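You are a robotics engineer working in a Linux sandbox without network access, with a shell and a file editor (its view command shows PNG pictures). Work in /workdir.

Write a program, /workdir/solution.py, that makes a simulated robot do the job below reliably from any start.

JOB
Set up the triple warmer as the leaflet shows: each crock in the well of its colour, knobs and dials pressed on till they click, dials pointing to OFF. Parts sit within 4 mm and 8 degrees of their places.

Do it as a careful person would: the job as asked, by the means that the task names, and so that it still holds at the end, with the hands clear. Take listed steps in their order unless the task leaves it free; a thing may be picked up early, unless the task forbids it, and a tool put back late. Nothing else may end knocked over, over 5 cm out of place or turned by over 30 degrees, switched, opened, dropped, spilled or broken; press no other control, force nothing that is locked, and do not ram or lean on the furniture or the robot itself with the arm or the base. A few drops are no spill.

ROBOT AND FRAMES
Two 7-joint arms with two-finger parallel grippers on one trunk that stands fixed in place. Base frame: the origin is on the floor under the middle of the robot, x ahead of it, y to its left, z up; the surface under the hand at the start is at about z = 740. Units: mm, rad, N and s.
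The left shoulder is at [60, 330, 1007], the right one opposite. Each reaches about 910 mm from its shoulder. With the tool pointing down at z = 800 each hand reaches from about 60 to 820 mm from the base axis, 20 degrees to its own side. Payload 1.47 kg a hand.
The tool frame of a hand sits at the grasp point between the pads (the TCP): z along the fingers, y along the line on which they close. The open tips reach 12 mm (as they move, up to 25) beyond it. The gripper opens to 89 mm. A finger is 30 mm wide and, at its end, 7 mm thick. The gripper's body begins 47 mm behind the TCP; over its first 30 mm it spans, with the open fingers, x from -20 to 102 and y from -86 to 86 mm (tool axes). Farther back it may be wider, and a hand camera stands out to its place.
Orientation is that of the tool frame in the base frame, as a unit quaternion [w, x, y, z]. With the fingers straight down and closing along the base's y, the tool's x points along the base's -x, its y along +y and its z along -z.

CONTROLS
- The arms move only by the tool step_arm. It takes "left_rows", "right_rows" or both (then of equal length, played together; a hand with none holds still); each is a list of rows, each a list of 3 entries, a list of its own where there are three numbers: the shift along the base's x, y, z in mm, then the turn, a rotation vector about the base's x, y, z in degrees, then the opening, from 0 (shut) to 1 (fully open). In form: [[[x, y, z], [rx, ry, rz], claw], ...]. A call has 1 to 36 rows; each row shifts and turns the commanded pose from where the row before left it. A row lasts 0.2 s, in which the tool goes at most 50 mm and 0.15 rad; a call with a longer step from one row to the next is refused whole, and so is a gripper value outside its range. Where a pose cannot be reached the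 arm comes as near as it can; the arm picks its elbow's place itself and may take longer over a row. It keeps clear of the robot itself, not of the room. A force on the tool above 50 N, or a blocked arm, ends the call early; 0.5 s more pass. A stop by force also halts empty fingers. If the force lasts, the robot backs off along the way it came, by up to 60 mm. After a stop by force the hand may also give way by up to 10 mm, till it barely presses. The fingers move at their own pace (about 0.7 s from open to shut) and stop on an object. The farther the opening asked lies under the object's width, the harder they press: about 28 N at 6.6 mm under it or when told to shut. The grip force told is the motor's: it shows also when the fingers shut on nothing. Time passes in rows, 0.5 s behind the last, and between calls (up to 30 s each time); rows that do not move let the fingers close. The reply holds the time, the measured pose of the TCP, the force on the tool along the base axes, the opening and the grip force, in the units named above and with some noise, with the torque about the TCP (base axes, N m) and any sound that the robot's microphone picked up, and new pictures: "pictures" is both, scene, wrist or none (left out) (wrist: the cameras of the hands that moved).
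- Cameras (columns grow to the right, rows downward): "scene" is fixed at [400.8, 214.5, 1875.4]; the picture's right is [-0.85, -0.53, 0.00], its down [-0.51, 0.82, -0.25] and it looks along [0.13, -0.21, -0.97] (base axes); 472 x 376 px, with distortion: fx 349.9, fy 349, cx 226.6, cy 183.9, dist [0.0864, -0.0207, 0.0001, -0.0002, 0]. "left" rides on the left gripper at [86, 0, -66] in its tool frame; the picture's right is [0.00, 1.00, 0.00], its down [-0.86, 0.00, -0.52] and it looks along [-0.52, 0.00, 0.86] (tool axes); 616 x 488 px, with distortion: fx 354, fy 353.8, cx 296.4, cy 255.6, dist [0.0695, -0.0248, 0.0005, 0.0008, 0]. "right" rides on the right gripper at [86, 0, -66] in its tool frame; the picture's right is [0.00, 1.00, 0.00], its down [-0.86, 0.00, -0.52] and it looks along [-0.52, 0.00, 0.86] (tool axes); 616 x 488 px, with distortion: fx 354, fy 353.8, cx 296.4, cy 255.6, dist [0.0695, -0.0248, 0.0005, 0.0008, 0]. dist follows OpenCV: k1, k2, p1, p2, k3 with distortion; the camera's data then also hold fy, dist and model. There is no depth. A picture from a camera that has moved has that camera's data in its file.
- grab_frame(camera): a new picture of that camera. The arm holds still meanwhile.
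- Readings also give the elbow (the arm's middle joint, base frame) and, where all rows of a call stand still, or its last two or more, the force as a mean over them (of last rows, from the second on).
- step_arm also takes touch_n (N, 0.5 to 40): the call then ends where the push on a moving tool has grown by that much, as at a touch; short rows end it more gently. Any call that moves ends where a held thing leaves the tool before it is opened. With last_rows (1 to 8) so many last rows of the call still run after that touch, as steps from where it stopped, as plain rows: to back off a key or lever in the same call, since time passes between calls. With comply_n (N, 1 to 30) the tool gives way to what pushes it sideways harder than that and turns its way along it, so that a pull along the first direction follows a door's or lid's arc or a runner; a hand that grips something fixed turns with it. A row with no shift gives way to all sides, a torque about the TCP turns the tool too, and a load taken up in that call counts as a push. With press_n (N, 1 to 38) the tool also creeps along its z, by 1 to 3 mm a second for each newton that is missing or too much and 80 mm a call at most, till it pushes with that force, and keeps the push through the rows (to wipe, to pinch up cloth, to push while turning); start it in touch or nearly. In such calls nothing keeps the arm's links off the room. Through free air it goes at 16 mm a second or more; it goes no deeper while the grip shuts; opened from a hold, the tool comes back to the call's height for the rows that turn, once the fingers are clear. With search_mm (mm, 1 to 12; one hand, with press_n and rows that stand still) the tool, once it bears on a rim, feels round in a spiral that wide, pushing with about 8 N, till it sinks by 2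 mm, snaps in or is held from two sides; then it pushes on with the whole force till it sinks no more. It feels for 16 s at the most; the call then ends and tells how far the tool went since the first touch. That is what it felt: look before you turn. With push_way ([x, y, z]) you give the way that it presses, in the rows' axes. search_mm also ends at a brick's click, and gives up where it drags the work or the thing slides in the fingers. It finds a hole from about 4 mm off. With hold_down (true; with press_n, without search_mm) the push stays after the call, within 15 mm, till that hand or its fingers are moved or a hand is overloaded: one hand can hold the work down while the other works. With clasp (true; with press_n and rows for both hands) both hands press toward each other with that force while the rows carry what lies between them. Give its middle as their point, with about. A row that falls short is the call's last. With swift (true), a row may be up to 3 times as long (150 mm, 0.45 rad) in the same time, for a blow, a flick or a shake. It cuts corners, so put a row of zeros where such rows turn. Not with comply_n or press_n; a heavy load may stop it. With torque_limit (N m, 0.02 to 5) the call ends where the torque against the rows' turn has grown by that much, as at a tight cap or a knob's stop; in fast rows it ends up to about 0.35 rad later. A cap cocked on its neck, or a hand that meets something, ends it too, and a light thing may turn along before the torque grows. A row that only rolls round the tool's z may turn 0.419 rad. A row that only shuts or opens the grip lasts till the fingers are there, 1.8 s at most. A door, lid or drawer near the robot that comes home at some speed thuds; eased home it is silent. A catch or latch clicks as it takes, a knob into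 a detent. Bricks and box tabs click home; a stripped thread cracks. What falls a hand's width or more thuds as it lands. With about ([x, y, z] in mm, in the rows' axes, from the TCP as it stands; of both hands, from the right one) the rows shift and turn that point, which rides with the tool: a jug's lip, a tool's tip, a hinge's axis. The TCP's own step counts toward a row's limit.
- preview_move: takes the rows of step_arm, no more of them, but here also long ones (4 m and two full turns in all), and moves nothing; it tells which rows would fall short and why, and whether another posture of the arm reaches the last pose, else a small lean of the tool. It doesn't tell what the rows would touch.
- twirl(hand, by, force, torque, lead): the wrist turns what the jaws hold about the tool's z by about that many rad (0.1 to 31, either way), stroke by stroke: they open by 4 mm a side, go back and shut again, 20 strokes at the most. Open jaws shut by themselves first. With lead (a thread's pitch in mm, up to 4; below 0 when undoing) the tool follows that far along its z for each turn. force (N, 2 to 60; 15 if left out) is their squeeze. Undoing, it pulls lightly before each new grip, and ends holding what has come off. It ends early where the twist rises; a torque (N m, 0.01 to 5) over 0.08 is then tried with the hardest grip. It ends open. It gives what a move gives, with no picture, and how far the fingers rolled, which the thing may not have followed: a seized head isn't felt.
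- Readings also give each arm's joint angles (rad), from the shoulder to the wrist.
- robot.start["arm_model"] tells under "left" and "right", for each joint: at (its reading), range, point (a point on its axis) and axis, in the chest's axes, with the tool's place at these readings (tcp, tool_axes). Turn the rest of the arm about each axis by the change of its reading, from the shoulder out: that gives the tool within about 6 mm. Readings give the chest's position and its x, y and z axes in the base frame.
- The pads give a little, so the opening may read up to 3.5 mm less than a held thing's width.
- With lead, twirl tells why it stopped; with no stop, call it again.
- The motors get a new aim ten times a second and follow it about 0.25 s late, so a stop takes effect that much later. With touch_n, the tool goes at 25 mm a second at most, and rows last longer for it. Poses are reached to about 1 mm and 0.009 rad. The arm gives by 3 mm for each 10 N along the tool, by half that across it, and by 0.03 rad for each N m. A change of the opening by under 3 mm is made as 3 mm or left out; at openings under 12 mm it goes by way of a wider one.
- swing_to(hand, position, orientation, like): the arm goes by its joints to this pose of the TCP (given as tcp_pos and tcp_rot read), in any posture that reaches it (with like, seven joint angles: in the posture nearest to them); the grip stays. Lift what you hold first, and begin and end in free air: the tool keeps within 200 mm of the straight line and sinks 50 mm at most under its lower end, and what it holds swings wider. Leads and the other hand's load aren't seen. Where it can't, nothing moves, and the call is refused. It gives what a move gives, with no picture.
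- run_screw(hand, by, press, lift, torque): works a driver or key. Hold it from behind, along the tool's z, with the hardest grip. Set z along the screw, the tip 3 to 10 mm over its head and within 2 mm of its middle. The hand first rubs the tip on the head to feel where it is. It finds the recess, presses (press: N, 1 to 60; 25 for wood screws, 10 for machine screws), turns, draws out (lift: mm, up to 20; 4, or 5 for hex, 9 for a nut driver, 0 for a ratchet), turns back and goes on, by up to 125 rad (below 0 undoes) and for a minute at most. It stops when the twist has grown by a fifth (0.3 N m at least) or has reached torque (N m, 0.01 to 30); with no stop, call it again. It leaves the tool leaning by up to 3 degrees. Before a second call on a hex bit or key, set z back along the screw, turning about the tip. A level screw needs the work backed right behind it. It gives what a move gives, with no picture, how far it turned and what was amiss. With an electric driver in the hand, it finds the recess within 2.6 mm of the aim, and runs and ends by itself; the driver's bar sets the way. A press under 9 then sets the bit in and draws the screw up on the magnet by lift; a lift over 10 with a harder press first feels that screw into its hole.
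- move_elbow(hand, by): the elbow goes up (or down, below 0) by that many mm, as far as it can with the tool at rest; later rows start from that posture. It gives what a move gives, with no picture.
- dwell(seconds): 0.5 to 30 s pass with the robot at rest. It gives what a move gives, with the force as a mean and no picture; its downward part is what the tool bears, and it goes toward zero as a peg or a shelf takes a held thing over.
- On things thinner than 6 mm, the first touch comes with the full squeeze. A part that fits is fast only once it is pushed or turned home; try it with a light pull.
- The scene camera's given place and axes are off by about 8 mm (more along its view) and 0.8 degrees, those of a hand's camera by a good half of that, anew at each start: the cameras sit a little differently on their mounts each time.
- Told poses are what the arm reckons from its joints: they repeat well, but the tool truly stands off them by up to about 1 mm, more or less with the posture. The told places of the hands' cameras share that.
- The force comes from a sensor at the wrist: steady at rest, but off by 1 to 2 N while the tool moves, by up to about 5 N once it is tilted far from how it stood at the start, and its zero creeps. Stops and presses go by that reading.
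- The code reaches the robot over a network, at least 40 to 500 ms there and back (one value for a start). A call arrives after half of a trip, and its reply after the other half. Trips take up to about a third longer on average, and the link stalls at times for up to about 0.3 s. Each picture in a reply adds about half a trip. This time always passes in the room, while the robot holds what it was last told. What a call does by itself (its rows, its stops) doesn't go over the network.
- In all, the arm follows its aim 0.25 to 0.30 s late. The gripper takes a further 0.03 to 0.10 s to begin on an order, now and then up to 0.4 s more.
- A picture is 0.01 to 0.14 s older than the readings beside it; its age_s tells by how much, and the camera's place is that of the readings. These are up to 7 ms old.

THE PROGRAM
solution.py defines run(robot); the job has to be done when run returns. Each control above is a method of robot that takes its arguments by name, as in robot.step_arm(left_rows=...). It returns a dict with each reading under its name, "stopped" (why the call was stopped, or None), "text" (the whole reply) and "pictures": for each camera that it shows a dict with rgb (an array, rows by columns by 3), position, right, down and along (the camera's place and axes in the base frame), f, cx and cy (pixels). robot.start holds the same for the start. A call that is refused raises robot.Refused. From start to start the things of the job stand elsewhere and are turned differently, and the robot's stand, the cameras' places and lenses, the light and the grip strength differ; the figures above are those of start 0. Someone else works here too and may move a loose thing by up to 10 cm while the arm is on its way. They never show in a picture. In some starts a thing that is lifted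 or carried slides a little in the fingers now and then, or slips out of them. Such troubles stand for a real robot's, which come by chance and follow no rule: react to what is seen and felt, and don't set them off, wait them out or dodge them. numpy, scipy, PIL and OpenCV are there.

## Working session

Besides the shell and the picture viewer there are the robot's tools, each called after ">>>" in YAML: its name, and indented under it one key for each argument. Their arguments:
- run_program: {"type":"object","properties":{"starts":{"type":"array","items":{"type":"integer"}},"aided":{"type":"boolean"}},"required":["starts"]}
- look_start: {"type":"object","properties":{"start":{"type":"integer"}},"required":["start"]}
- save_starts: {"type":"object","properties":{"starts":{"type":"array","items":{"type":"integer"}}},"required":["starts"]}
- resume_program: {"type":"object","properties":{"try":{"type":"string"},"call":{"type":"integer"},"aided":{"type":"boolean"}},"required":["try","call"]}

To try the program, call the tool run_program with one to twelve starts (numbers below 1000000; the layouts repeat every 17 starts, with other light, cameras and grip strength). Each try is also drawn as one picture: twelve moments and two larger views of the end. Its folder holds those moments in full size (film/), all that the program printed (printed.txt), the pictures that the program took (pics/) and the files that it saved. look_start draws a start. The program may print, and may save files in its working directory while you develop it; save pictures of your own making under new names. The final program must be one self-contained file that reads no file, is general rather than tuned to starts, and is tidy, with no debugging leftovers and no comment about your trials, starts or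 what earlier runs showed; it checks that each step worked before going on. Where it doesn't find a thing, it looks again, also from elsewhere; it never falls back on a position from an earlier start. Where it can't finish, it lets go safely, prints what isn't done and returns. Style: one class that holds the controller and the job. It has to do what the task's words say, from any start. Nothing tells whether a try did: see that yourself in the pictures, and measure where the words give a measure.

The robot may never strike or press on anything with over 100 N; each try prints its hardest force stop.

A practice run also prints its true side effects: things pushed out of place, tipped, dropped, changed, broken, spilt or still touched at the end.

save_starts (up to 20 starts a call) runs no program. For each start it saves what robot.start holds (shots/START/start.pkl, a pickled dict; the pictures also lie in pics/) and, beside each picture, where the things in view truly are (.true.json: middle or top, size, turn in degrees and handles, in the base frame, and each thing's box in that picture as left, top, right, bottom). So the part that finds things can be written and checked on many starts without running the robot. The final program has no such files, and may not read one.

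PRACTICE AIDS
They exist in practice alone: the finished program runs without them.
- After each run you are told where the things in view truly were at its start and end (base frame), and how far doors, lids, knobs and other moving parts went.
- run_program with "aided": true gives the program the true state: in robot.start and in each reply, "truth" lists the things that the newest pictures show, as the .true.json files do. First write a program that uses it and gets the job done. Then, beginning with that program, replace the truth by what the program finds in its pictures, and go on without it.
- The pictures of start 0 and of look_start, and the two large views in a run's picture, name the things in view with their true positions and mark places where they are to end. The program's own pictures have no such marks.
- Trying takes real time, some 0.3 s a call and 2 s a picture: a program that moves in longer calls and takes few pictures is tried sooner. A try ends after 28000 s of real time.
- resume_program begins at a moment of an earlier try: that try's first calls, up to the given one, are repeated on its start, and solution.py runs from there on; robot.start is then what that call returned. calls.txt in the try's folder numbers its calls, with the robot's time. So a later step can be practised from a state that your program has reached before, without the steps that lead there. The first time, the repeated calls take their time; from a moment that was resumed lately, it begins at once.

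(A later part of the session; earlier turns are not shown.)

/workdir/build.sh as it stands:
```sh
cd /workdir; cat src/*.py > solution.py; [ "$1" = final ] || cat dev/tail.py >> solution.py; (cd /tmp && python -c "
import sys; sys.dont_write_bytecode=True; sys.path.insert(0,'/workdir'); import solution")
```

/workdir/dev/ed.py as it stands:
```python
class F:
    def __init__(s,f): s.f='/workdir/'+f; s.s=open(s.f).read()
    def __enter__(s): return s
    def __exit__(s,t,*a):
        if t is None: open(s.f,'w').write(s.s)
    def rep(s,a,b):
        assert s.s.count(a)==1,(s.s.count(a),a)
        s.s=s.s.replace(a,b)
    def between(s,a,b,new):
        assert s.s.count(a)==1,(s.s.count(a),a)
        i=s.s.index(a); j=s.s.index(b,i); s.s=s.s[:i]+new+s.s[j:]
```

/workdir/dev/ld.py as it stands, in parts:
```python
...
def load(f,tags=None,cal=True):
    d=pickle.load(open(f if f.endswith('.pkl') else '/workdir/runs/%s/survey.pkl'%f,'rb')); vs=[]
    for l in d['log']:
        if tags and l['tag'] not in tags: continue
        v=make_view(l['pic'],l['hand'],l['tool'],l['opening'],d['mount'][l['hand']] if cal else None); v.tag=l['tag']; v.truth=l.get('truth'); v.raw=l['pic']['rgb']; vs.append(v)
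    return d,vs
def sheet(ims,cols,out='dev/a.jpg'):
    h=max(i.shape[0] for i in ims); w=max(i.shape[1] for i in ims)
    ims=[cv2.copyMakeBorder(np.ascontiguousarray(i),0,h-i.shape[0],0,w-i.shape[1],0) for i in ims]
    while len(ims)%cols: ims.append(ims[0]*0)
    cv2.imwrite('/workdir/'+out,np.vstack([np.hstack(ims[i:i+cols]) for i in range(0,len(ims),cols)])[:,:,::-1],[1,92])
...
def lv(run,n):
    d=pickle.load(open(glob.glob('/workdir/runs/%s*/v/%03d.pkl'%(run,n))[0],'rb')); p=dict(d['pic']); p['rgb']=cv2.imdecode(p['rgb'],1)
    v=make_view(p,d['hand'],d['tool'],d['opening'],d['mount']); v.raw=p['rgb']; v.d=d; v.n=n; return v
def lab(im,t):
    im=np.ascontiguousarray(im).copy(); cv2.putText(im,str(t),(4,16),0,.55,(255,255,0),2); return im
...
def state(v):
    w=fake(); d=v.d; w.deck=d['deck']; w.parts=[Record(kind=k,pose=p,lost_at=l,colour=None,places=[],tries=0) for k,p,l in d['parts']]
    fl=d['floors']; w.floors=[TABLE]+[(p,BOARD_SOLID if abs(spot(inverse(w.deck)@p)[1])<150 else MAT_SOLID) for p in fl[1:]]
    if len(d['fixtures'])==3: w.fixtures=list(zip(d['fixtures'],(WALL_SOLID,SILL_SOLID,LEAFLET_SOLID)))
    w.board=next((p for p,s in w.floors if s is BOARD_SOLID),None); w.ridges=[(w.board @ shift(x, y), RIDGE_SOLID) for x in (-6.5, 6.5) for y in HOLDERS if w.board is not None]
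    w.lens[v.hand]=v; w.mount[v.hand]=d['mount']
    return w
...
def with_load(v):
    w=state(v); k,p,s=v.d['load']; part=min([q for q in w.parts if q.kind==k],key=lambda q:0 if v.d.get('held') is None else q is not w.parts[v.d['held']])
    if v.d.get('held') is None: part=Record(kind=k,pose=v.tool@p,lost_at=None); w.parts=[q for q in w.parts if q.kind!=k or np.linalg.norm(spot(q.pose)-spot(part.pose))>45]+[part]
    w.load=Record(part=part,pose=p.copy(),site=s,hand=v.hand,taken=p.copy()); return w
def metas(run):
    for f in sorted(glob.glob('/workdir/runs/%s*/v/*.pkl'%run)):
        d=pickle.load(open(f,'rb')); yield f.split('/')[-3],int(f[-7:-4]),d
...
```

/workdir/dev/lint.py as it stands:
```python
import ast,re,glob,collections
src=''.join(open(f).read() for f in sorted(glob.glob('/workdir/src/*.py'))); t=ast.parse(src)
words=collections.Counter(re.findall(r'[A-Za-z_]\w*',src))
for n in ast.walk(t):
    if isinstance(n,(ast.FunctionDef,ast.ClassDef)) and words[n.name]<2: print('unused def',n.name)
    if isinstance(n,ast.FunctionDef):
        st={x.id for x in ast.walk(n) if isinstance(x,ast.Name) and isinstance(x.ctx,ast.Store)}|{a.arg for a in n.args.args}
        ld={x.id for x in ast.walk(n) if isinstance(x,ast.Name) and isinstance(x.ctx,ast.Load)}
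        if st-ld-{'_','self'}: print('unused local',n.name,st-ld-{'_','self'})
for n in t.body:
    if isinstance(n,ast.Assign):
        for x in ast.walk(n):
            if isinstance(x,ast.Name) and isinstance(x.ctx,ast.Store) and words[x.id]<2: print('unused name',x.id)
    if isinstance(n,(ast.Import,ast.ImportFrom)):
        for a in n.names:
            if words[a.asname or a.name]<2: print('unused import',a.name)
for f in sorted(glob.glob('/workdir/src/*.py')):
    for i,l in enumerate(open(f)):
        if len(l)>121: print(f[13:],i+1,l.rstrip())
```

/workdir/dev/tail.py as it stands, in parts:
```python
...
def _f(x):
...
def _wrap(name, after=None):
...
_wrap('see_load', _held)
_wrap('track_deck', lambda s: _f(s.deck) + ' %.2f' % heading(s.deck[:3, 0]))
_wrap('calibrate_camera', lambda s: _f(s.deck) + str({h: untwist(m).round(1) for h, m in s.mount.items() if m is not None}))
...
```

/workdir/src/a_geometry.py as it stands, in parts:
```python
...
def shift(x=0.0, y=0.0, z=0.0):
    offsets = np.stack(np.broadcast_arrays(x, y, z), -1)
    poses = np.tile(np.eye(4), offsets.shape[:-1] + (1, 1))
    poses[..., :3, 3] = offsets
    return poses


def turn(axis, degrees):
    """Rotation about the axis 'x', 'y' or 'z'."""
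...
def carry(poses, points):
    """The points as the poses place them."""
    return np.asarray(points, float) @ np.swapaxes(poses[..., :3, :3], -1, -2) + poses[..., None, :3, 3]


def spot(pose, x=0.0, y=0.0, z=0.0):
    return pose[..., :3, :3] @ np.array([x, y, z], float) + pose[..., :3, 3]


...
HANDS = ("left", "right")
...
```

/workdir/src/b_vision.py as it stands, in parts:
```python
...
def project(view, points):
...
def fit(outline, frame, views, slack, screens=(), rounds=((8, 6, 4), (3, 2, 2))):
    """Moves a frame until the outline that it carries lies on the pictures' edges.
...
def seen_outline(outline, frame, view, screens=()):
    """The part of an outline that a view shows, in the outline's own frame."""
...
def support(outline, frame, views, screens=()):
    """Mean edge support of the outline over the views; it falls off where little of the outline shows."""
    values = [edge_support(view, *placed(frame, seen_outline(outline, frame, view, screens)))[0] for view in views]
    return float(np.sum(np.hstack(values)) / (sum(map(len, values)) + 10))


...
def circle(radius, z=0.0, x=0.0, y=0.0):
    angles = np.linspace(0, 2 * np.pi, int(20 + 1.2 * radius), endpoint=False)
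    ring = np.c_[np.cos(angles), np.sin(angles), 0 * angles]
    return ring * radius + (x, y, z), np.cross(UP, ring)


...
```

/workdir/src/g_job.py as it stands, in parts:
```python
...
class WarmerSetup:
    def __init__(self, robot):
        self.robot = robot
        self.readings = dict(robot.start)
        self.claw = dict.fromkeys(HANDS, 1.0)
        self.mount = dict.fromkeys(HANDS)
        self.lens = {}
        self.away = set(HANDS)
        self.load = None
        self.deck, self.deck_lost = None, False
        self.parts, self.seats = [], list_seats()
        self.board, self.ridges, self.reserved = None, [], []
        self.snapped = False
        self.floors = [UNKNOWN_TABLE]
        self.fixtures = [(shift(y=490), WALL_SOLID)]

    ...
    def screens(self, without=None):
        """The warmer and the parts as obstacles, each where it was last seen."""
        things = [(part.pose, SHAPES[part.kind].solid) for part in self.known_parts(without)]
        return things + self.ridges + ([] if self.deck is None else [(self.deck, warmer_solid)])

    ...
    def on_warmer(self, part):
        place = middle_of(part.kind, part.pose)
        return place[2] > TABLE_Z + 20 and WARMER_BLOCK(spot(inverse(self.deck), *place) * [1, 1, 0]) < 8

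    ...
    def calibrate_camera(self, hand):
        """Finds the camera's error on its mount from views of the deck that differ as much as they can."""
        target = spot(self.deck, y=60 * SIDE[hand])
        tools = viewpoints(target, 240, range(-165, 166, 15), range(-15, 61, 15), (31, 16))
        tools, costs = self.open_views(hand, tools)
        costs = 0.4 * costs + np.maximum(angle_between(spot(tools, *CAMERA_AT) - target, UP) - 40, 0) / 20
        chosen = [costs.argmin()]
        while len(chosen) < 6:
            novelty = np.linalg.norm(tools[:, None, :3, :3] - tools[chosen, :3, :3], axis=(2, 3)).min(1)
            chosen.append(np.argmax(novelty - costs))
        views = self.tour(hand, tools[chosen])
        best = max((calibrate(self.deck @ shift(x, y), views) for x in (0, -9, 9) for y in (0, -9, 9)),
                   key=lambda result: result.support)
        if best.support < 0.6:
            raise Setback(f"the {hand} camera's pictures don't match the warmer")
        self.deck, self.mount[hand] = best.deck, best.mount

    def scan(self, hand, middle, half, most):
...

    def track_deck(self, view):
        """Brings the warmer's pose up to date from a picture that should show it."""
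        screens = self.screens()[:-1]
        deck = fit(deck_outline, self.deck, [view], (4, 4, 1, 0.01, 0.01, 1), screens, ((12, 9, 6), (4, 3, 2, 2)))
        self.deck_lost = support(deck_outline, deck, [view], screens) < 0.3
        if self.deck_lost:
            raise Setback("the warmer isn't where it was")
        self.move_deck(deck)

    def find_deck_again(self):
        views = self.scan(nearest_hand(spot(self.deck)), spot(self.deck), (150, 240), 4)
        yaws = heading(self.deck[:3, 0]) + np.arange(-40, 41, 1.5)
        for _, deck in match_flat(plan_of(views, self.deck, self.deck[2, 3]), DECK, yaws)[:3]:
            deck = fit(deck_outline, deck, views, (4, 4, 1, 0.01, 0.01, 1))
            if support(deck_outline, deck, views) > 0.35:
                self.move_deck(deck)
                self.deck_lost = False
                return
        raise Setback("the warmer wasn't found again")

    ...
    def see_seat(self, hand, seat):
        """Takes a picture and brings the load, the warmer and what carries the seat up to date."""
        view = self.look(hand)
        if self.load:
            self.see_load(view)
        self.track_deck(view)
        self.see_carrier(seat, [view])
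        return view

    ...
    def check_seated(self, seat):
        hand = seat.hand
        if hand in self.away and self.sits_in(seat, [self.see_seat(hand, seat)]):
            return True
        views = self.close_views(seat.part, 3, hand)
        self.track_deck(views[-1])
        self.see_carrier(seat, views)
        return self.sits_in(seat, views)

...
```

```bash
cd /workdir && cat > dev/q42.py <<'EOF'
exec(open('dev/ld.py').read())
run=sys.argv[1]; ims=[]
for n in map(int,sys.argv[2:]):
    v=lv(run,n); w=state(v); im=v.raw.copy(); t=next(t for t in v.d['truth'] if 'warmer' in t['name'])
    true=shift(t['centre'][0],t['centre'][1],808)@turn('z',t['yaw']+90); sc=w.screens()[:-1]
    for pose,col in ((w.deck,(0,255,0)),(true,(255,0,255))):
        for x,y in project(v,carry(pose,seen_outline(deck_outline,pose,v,sc)[0])): cv2.circle(im,(int(x*16),int(y*16)),12,col,-1,cv2.LINE_AA,4)
    print(n,spot(w.deck),support(deck_outline,w.deck,[v],sc),support(deck_outline,true,[v],sc),spot(fit(deck_outline,true,[v],(4,4,1,.01,.01,1),sc,((12,9,6),(4,3,2,2)))),spot(v.eye))
    ims.append(lab(im,n))
sheet(ims,2)
EOF
OMP_NUM_THREADS=1 python dev/q42.py 029_start90 108 117
```

```text
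108 [601.48  94.   806.08] 0.37454516162571055 0.6392971496130951 [604.45  92.71 807.51] [ 664.73  131.63 1001.06]
117 [597.48  91.07 801.23] 0.5357063437528322 0.5363906729978134 [603.29  92.36 807.92] [660.86 -60.86 957.23]
```

View /workdir/dev/a.jpg

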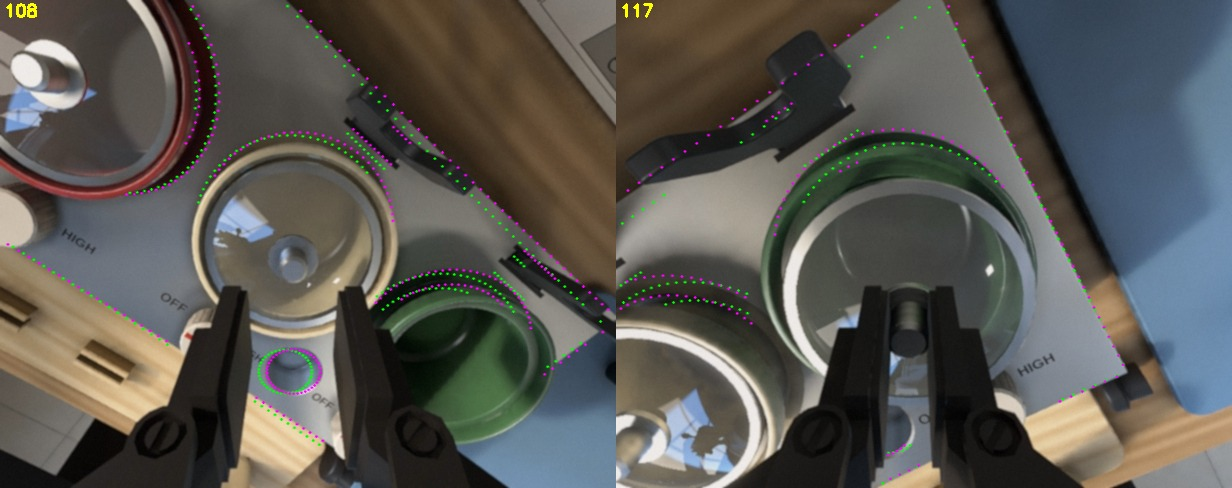

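```bash
cd /workdir && cat > dev/q43.py <<'EOF'
# deck tracking variants over logged runs
exec(open('dev/ld.py').read())
import re
R=((12,9,6),(4,3,2,2)); out=[]
runs=sorted(glob.glob('runs/02[2369]_*'))[int(sys.argv[1])::2]
for run in runs:
    run=run[5:]; log=open('runs/%s/log.txt'%run).read(); M={n:d for _,n,d in metas(run)}
    homes={}
    for c,h in re.findall(r'#(\d+) calibrate_camera (\w+)',log): homes[h]=next(d['deck'] for n,d in M.items() if d['call']>int(c))
    last={}; cnt=0
    for n,x,y,z in re.findall(r'track_deck view(\d+) ->  <(\S+) (\S+) (\S+)',log):
        cnt+=1
        if cnt>75: break
        v=lv(run,int(n)); w=with_load(v) if v.d['load'] else state(v); sc=w.screens()[:-1]; home=homes[v.hand]
        t=next((t for t in v.d['truth'] if 'warmer' in t['name']),None)
        if not t: continue
        true=np.r_[t['centre'][:2],808]; est={'old':np.array([x,y,z],float)}; sup={}
        F=lambda s,sl=(4,4,1,.01,.01,1),r=R: fit(deck_outline,s,[v],sl,sc,r)
        S=lambda d: support(deck_outline,d,[v],sc)
        cands={'home':F(home),'tight':F(home,(2,2,.5,.01,.01,.5),((8,5),(3,2,2))),'true':F(shift(*true)@turn('z',t['yaw']+90),r=((4,3,2,2),))}
        for k,(a,b) in enumerate(((3,0),(-3,0),(0,3),(0,-3))): cands['n%d'%k]=F(home@shift(a,b),(2,2,.5,.01,.01,.5),((6,4),(3,2,2)))
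        for k,d in cands.items(): est[k]=spot(d); sup[k]=S(d)
        out.append(dict(run=run,n=int(n),hand=v.hand,home=spot(home),truth=true,est=est,sup=sup,nseat=sum(w.on_warmer(q) for q in w.parts),load=v.d['load'] and v.d['load'][0]))
    pickle.dump(out,open('/tmp/q43_%s.pkl'%sys.argv[1],'wb'))
EOF
export OMP_NUM_THREADS=1; (timeout 560 python dev/q43.py 0 & timeout 560 python dev/q43.py 1; wait); cat > dev/q44.py <<'EOF'
import pickle,numpy as np
np.set_printoptions(suppress=True,precision=1,linewidth=200)
O=sum((pickle.load(open('/tmp/q43_%d.pkl'%i,'rb')) for i in (0,1)),[]); print(len(O),len({o['run'] for o in O}))
def pick(o,ks,pen): return o['est'][max(ks,key=lambda k:o['sup'][k]-pen*np.linalg.norm(o['est'][k]-o['home']))]
V={k:(lambda o,k=k:o['est'][k]) for k in ('old','home','tight','true')}; V['none']=lambda o:o['home']
for pen in (0,.01,.02):
    V['h+t %g'%pen]=lambda o,pen=pen:pick(o,('home','tight'),pen); V['t+n %g'%pen]=lambda o,pen=pen:pick(o,('tight','n0','n1','n2','n3'),pen); V['all %g'%pen]=lambda o,pen=pen:pick(o,('home','tight','n0','n1','n2','n3'),pen)
for k,f in V.items():
    e=np.array([f(o)-o['truth'] for o in O]); d=np.array([np.linalg.norm(f(o)-o['est']['true']) for o in O]); r=np.linalg.norm(e[:,:2],axis=1)
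    print('%-9s xy'%k,np.percentile(r,[50,90,99,100]),'z',np.percentile(np.abs(e[:,2]),[50,90,99,100]),'vs true-start',np.percentile(d,[50,90,99,100]),(d>2.5).sum())
EOF
python dev/q44.py
```

```text
3021 46
old       xy [1.  1.9 6.7 9.1] z [0.5 1.2 5.6 8.4] vs true-start [ 0.1  0.9  7.6 10.7] 94
home      xy [1.  1.9 3.2 4.6] z [0.5 1.1 1.8 3.5] vs true-start [0.1 0.7 2.9 4.2] 52
tight     xy [1.  1.9 3.1 4.5] z [0.5 1.  1.6 2.3] vs true-start [0.1 0.6 2.7 4.2] 42
true      xy [1.  1.7 2.6 4.2] z [0.5 1.  1.6 2.3] vs true-start [0. 0. 0. 0.] 0
none      xy [1.  1.7 3.6 3.6] z [0.4 0.8 1.5 1.5] vs true-start [0.6 1.2 2.8 4. ] 46
h+t 0     xy [1.  1.9 3.2 4.6] z [0.5 1.1 1.8 3.5] vs true-start [0.1 0.7 2.9 4.2] 51
t+n 0     xy [1.  1.9 3.2 4.6] z [0.5 1.  1.7 2.3] vs true-start [0.1 0.8 2.8 4.2] 47
all 0     xy [1.  1.9 3.2 4.6] z [0.5 1.1 1.7 3.5] vs true-start [0.1 0.9 2.8 4.2] 49
h+t 0.01  xy [1.  1.9 3.2 4.5] z [0.5 1.1 1.7 3.5] vs true-start [0.1 0.7 2.9 4.2] 52
t+n 0.01  xy [1.  1.9 3.2 4.5] z [0.5 1.  1.7 2.3] vs true-start [0.1 0.8 2.8 4.2] 46
all 0.01  xy [1.  1.9 3.2 4.5] z [0.5 1.1 1.7 3.5] vs true-start [0.1 0.8 2.8 4.2] 48
h+t 0.02  xy [1.  1.9 3.2 4.5] z [0.5 1.1 1.7 3.5] vs true-start [0.1 0.7 2.8 4.2] 48
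t+n 0.02  xy [1.  1.9 3.2 4.5] z [0.5 1.  1.7 2.3] vs true-start [0.1 0.8 2.8 4.2] 44
all 0.02  xy [1.  1.9 3.2 4.5] z [0.5 1.1 1.7 3.5] vs true-start [0.1 0.8 2.8 4.2] 45
```

```bash
cd /workdir; cat >> dev/q44.py <<'EOF'
print()
import collections
G=collections.defaultdict(list)
for o in O: G[o['run'],o['hand']].append(o)
for (r,h),os_ in G.items():
    bad=[o for o in os_ if np.linalg.norm(o['est']['tight']-o['est']['true'])>2]
    he=os_[0]['home']-os_[0]['truth']
    if bad or np.linalg.norm(he)>2.3: print(r,h,'home err',he,'median tight',np.median([o['est']['tight']-o['truth'] for o in os_],0),len(bad),'/',len(os_),[(o['n'],o['load'],(o['est']['tight']-o['truth']).round(1).tolist(),round(o['sup']['tight'],2),round(o['sup']['true'],2)) for o in bad[:2]])
EOF
python dev/q44.py | sed -n '16,$p' | sed 's/np.float64//g' | cut -c1-230
```

```text
022_start45 right home err [-0.2 -0.4 -1.3] median tight [-0.3 -0.1 -1. ] 1 / 25 [(41, 'rest', [-0.7, -0.4, -2.3], 0.7, 0.6)]
023_start59 right home err [ 0.5  0.6 -1.1] median tight [ 0.4  0.5 -1.2] 1 / 20 [(29, 'rest', [0.2, 0.7, -0.9], 0.78, 0.68)]
023_start62 left home err [1.8 1.4 0.6] median tight [1.8 1.3 0.8] 3 / 35 [(69, 'dial', [1.9, 1.3, 1.0], 0.77, 0.48), (73, None, [1.7, 1.9, -0.0], 0.71, 0.59)]
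023_start66 left home err [-0.8 -0.6  0.8] median tight [-0.8 -0.5  1. ] 1 / 42 [(122, 'crock', [-0.6, -0.6, 1.3], 0.73, 0.74)]
023_start71 right home err [0.3 0.7 0. ] median tight [0.4 0.6 0.1] 5 / 49 [(159, 'cup', [1.0, 2.1, 0.3], 0.64, 0.57), (160, 'cup', [0.9, 2.1, 0.1], 0.59, 0.58)]
026_start70 right home err [ 0.2 -0.9 -0.7] median tight [ 0.4 -1.  -0.5] 1 / 40 [(66, 'dial', [1.5, -1.0, -0.8], 0.6, 0.53)]
026_start76 left home err [-0.7  0.4 -0.2] median tight [-0.7  0.7 -0.1] 3 / 42 [(92, 'crock', [-1.2, 0.5, 0.4], 0.72, 0.6), (93, 'crock', [-1.2, 0.7, 0.3], 0.71, 0.57)]
029_start84 right home err [ 1.1 -0.4 -0.4] median tight [ 1.  -0.5 -0.5] 2 / 35 [(68, None, [1.1, -0.5, -1.1], 0.74, 0.58), (113, 'lid', [1.6, -0.2, -1.0], 0.51, 0.42)]
029_start88 right home err [ 0.7  0.2 -0.6] median tight [ 0.7 -0.1 -0.6] 2 / 47 [(170, 'cup', [0.8, 1.0, -0.5], 0.64, 0.64), (171, 'cup', [1.1, 2.0, -0.5], 0.65, 0.64)]
029_start90 left home err [-3.4  1.1 -1.2] median tight [-3.   1.  -1.2] 25 / 35 [(36, 'rest', [-3.2, 1.5, -0.7], 0.76, 0.5), (37, 'rest', [-3.1, 1.2, -1.3], 0.74, 0.41)]
029_start92 left home err [-0.4 -2.1  0.6] median tight [-0.6 -1.9  0.6] 2 / 23 [(71, 'dial', [-0.5, -2.0, 0.7], 0.76, 0.43), (91, 'crock', [-0.6, -2.1, 0.8], 0.75, 0.46)]
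022_start49 right home err [ 0.5  1.3 -0.5] median tight [ 0.5  1.2 -0.6] 1 / 39 [(168, None, [1.3, 2.7, -0.7], 0.68, 0.71)]
022_start60 right home err [-0.7  1.5  0.1] median tight [-0.5  1.4  0.1] 1 / 42 [(162, 'cup', [-0.5, 2.7, -0.1], 0.54, 0.51)]
023_start67 left home err [-1.3  0.   0.4] median tight [-1.5 -0.   0.3] 2 / 29 [(103, 'crock', [-1.3, -0.1, 0.8], 0.67, 0.38), (104, 'crock', [-1.6, -0.2, 0.7], 0.79, 0.59)]
026_start72 right home err [ 0.8 -0.1  0.5] median tight [ 0.7 -0.2  0.4] 1 / 17 [(140, 'cup', [1.3, -1.5, 0.6], 0.55, 0.53)]
026_start77 right home err [ 0.7  0.2 -0.2] median tight [ 0.6  0.3 -0.2] 1 / 42 [(141, 'cup', [1.6, -0.9, 0.2], 0.57, 0.58)]
026_start77 left home err [-0.5  0.3  0.4] median tight [-0.5  0.2  0.2] 1 / 23 [(47, 'dial', [-0.2, 0.2, 0.7], 0.61, 0.68)]
026_start81 left home err [-2.3 -0.9 -0.8] median tight [-2.1 -1.8 -0.8] 12 / 31 [(60, None, [-0.2, -1.8, -0.5], 0.72, 0.53), (63, None, [-0.4, -2.2, -0.9], 0.81, 0.81)]
029_start91 left home err [-1.4  1.4  0.1] median tight [-1.3  1.5  0. ] 1 / 27 [(77, 'dial', [-1.3, 1.4, 0.2], 0.72, 0.55)]
029_start94 right home err [ 0.1 -1.   0.1] median tight [ 0.1 -0.8  0.2] 1 / 50 [(167, 'cup', [0.1, -1.4, 0.0], 0.6, 0.56)]
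029_start94 left home err [ 0.  -1.4 -0. ] median tight [-0.4 -1.9  0.2] 1 / 25 [(90, 'dial', [-0.6, -2.4, -0.1], 0.8, 0.36)]
029_start96 right home err [-1.6  0.7 -0.4] median tight [-1.4  0.9 -0.6] 3 / 25 [(115, 'lid', [-2.8, 1.3, -0.7], 0.68, 0.41), (150, 'cup', [-1.4, 2.1, -0.4], 0.63, 0.37)]
```

```bash
cd /workdir && cat > dev/e1.py <<'EOF'
exec(open('/workdir/dev/ed.py').read())
with F('src/g_job.py') as f:
    f.rep("        self.deck, self.deck_lost = None, False\n","        self.deck, self.deck_lost = None, False\n        self.deck_seen_by = {}\n")
    f.rep("        self.deck, self.mount[hand] = best.deck, best.mount\n","        self.deck = self.deck_seen_by[hand] = best.deck\n        self.mount[hand] = best.mount\n")
    f.between("    def track_deck(self, view):","        self.deck_lost = support(",'''    def track_deck(self, hand):
        """Brings the warmer's pose up to date from a hand's last picture, starting from where that hand first saw it."""
        view, screens, slack = self.lens[hand], self.screens()[:-1], (2, 2, 0.5, 0.01, 0.01, 0.5)
        deck = fit(deck_outline, self.deck_seen_by[hand], [view], slack, screens, ((8, 5), (3, 2, 2)))
''')
    f.rep("                self.deck_lost = False\n","                self.deck_seen_by, self.deck_lost = dict.fromkeys(HANDS, deck), False\n")
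    f.rep("        self.track_deck(view)\n","        self.track_deck(hand)\n")
    f.rep("        self.track_deck(views[-1])\n","        self.track_deck(hand)\n")
with F('dev/tail.py') as f:
    f.rep("_wrap('track_deck', lambda s: _f(s.deck)","_wrap('track_deck', lambda s: 'view%d ' % (_V[0] - 1) + _f(s.deck)")
EOF
python dev/e1.py; sh build.sh; python dev/lint.py; for r in 94 88; do n=$(grep -n "plan_seating cup" runs/029_start$r/log.txt | tail -1 | cut -d: -f1); sed -n "$n,\$p" runs/029_start$r/log.txt | grep -v "pick_up\|confirm" | sed 's/stopped in row.*//; s/step_arm {.touch_n.: 4}//; s/cpu.*//' | cut -c1-150; done
```

```text
unused local deck_outline {'eye'}
unused def __init__
g_job.py 472         """Brings the warmer's pose up to date from a hand's last picture, starting from where that hand first saw it."""
1024 #587 plan_seating cup<397.8 -315.8 740.1 t0.0 h0> cup -> move(right c0.1 lean-10 w34 sp14 pick<399.7 -315.6 799.2 t170.0 h6> put<544.9 -150.5 842
1042 #597 see_load view163 ->  held [  7.7   0.1 -58. ] lean -9.9 roll -0.2 spin -5.7 
1042 #597 track_deck view163 ->  <606.2 -89.2 809.6 t0.0 h1> 1.07 
1046 #599 see_load view164 ->  held [  7.8   0.4 -58.4] lean -9.9 roll -0.4 spin -5.7 
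1046 #599 track_deck view164 ->  <606.7 -88.9 810.5 t0.0 h1> 0.65 
   #602  <545.9 -148.0 864.6 t169.7 h61> F [-0.1 -0.6  0.4] op 34.0 
1052 #605 see_load view165 ->  held [  7.6  -0.2 -58.1] lean -9.9 roll -0.1 spin -5.7 
1052 #605 track_deck view165 ->  <606.7 -88.9 810.7 t0.0 h1> 0.84 
1054 #607 see_load view166 ->  held [  8.1   0.  -57.9] lean -9.9 roll -0.2 spin -5.7 
1054 #607 track_deck view166 ->  <607.0 -88.4 810.8 t0.0 h1> 0.69 
   #610  <546.0 -148.3 865.2 t170.2 h61> F [ 0.  -0.1  0.3] op 34.0 
   #613  <544.5 -147.8 864.9 t169.7 h61> F [ 0.4 -0.4  0.3] op 34.0 
   #616  <545.8 -145.7 867.0 t170.2 h61> F [0.3 0.8 0.8] op 34.0 
   #619  <545.4 -148.7 864.1 t170.1 h61> F [ 0.  -0.5  1.1] op 34.0 
   #622  <547.0 -147.9 865.4 t170.0 h61> F [0.  0.3 0.7] op 34.0 
   #625  <546.7 -148.2 864.5 t169.9 h61> F [-0.3 -0.1  0.2] op 34.0 
   #628  <546.6 -148.4 864.3 t169.8 h61> F [0.  0.4 0.1] op 34.0 
1084 #631 see_load view167 ->  held [  8.6   0.4 -58.3] lean -9.6 roll -0.2 spin -5.7 
1084 #631 track_deck view167 ->  <606.6 -88.6 810.9 t0.0 h1> 0.67 
1086 #633 see_load view168 ->  held [  8.3   0.3 -58.2] lean -9.6 roll -0.2 spin -5.7 
1086 #633 track_deck view168 ->  <607.0 -88.4 810.9 t0.0 h1> 0.66 
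   #636  <546.2 -148.8 863.9 t170.2 h61> F [-1.  -1.6  0.9] op 34.0 
   #639  <544.4 -149.2 863.4 t170.4 h61> F [ 1.4 -1.5 -0.1] op 34.0 
   #642  <545.5 -146.0 866.7 t170.4 h62> F [0.  0.5 1. ] op 34.0 
   #645  <544.2 -149.6 841.8 t170.6 h61> F [1.2 0.4 0.8] op 34.0 
1107 #648 track_deck view169 ->  <606.4 -88.2 810.1 t0.0 h1> 1.15 
   sits_in [view169] True [-0.9 -0.3  0.  -0.   0.  55.2] 0.74
1107 #648 check_seated cup -> True  

966 #587 plan_seating cup<267.6 -343.9 739.4 t0.0 h2> cup -> move(right c1.0 lean-20 w34 sp14 pick<272.9 -344.8 802.1 t160.0 h-9> put<443.6 -164.7 845
980 #596 see_load view168 ->  held [ 16.1  -0.8 -61. ] lean -19.9 roll 0.3 spin 12.4 
980 #596 track_deck view168 ->  <504.2 -106.9 808.0 t0.0 h0> 0.41 
984 #598 see_load view169 ->  held [ 16.5  -0.5 -61.1] lean -19.9 roll 0.3 spin 12.4 
984 #598 track_deck view169 ->  <505.0 -106.1 808.7 t0.0 h0> 0.10 
   #601  <445.5 -161.8 868.2 t159.9 h60> F [ 0.9 -1.4  0.2] op 33.7 
990 #604 see_load view170 ->  held [ 16.1  -0.9 -60.9] lean -19.7 roll 0.3 spin 12.4 
990 #604 track_deck view170 ->  <505.1 -106.2 809.6 t0.0 h0> 0.06 
992 #606 see_load view171 ->  held [ 16.   -0.6 -61.3] lean -19.6 roll 0.1 spin 12.4 
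992 #606 track_deck view171 ->  <505.4 -106.0 809.6 t0.0 h-0> -0.18 
   #609  <445.2 -161.6 868.2 t160.0 h60> F [ 0.4 -1.1 -0.1] op 33.7 
   #612  <443.9 -161.8 868.5 t160.3 h60> F [ 1.  -2.2  1.1] op 33.7 
   #615  <444.5 -160.5 869.1 t159.9 h61> F [ 0.6 -0.7 -0.3] op 33.7 
   #618  <444.4 -162.8 845.5 t160.3 h61> F [ 0.8 -0.7  0.2] op 33.7 
1011 #621 track_deck view172 ->  <504.9 -105.9 809.2 t0.0 h0> 0.44 
   sits_in [view172] True [ 0.  -0.4  0.  -0.   0.  72.8] 0.74
1011 #621 check_seated cup -> True  
```

```bash
cd /workdir && python - <<'EOF'
exec(open('/workdir/dev/ed.py').read())
with F('src/g_job.py') as f:
    f.rep('''"""Brings the warmer's pose up to date from a hand's last picture, starting from where that hand first saw it."""''','''"""Fits the warmer's pose to a hand's last picture, starting from where that hand first saw it."""''')
EOF
sh build.sh; python dev/lint.py
```

```text
unused local deck_outline {'eye'}
unused def __init__
```

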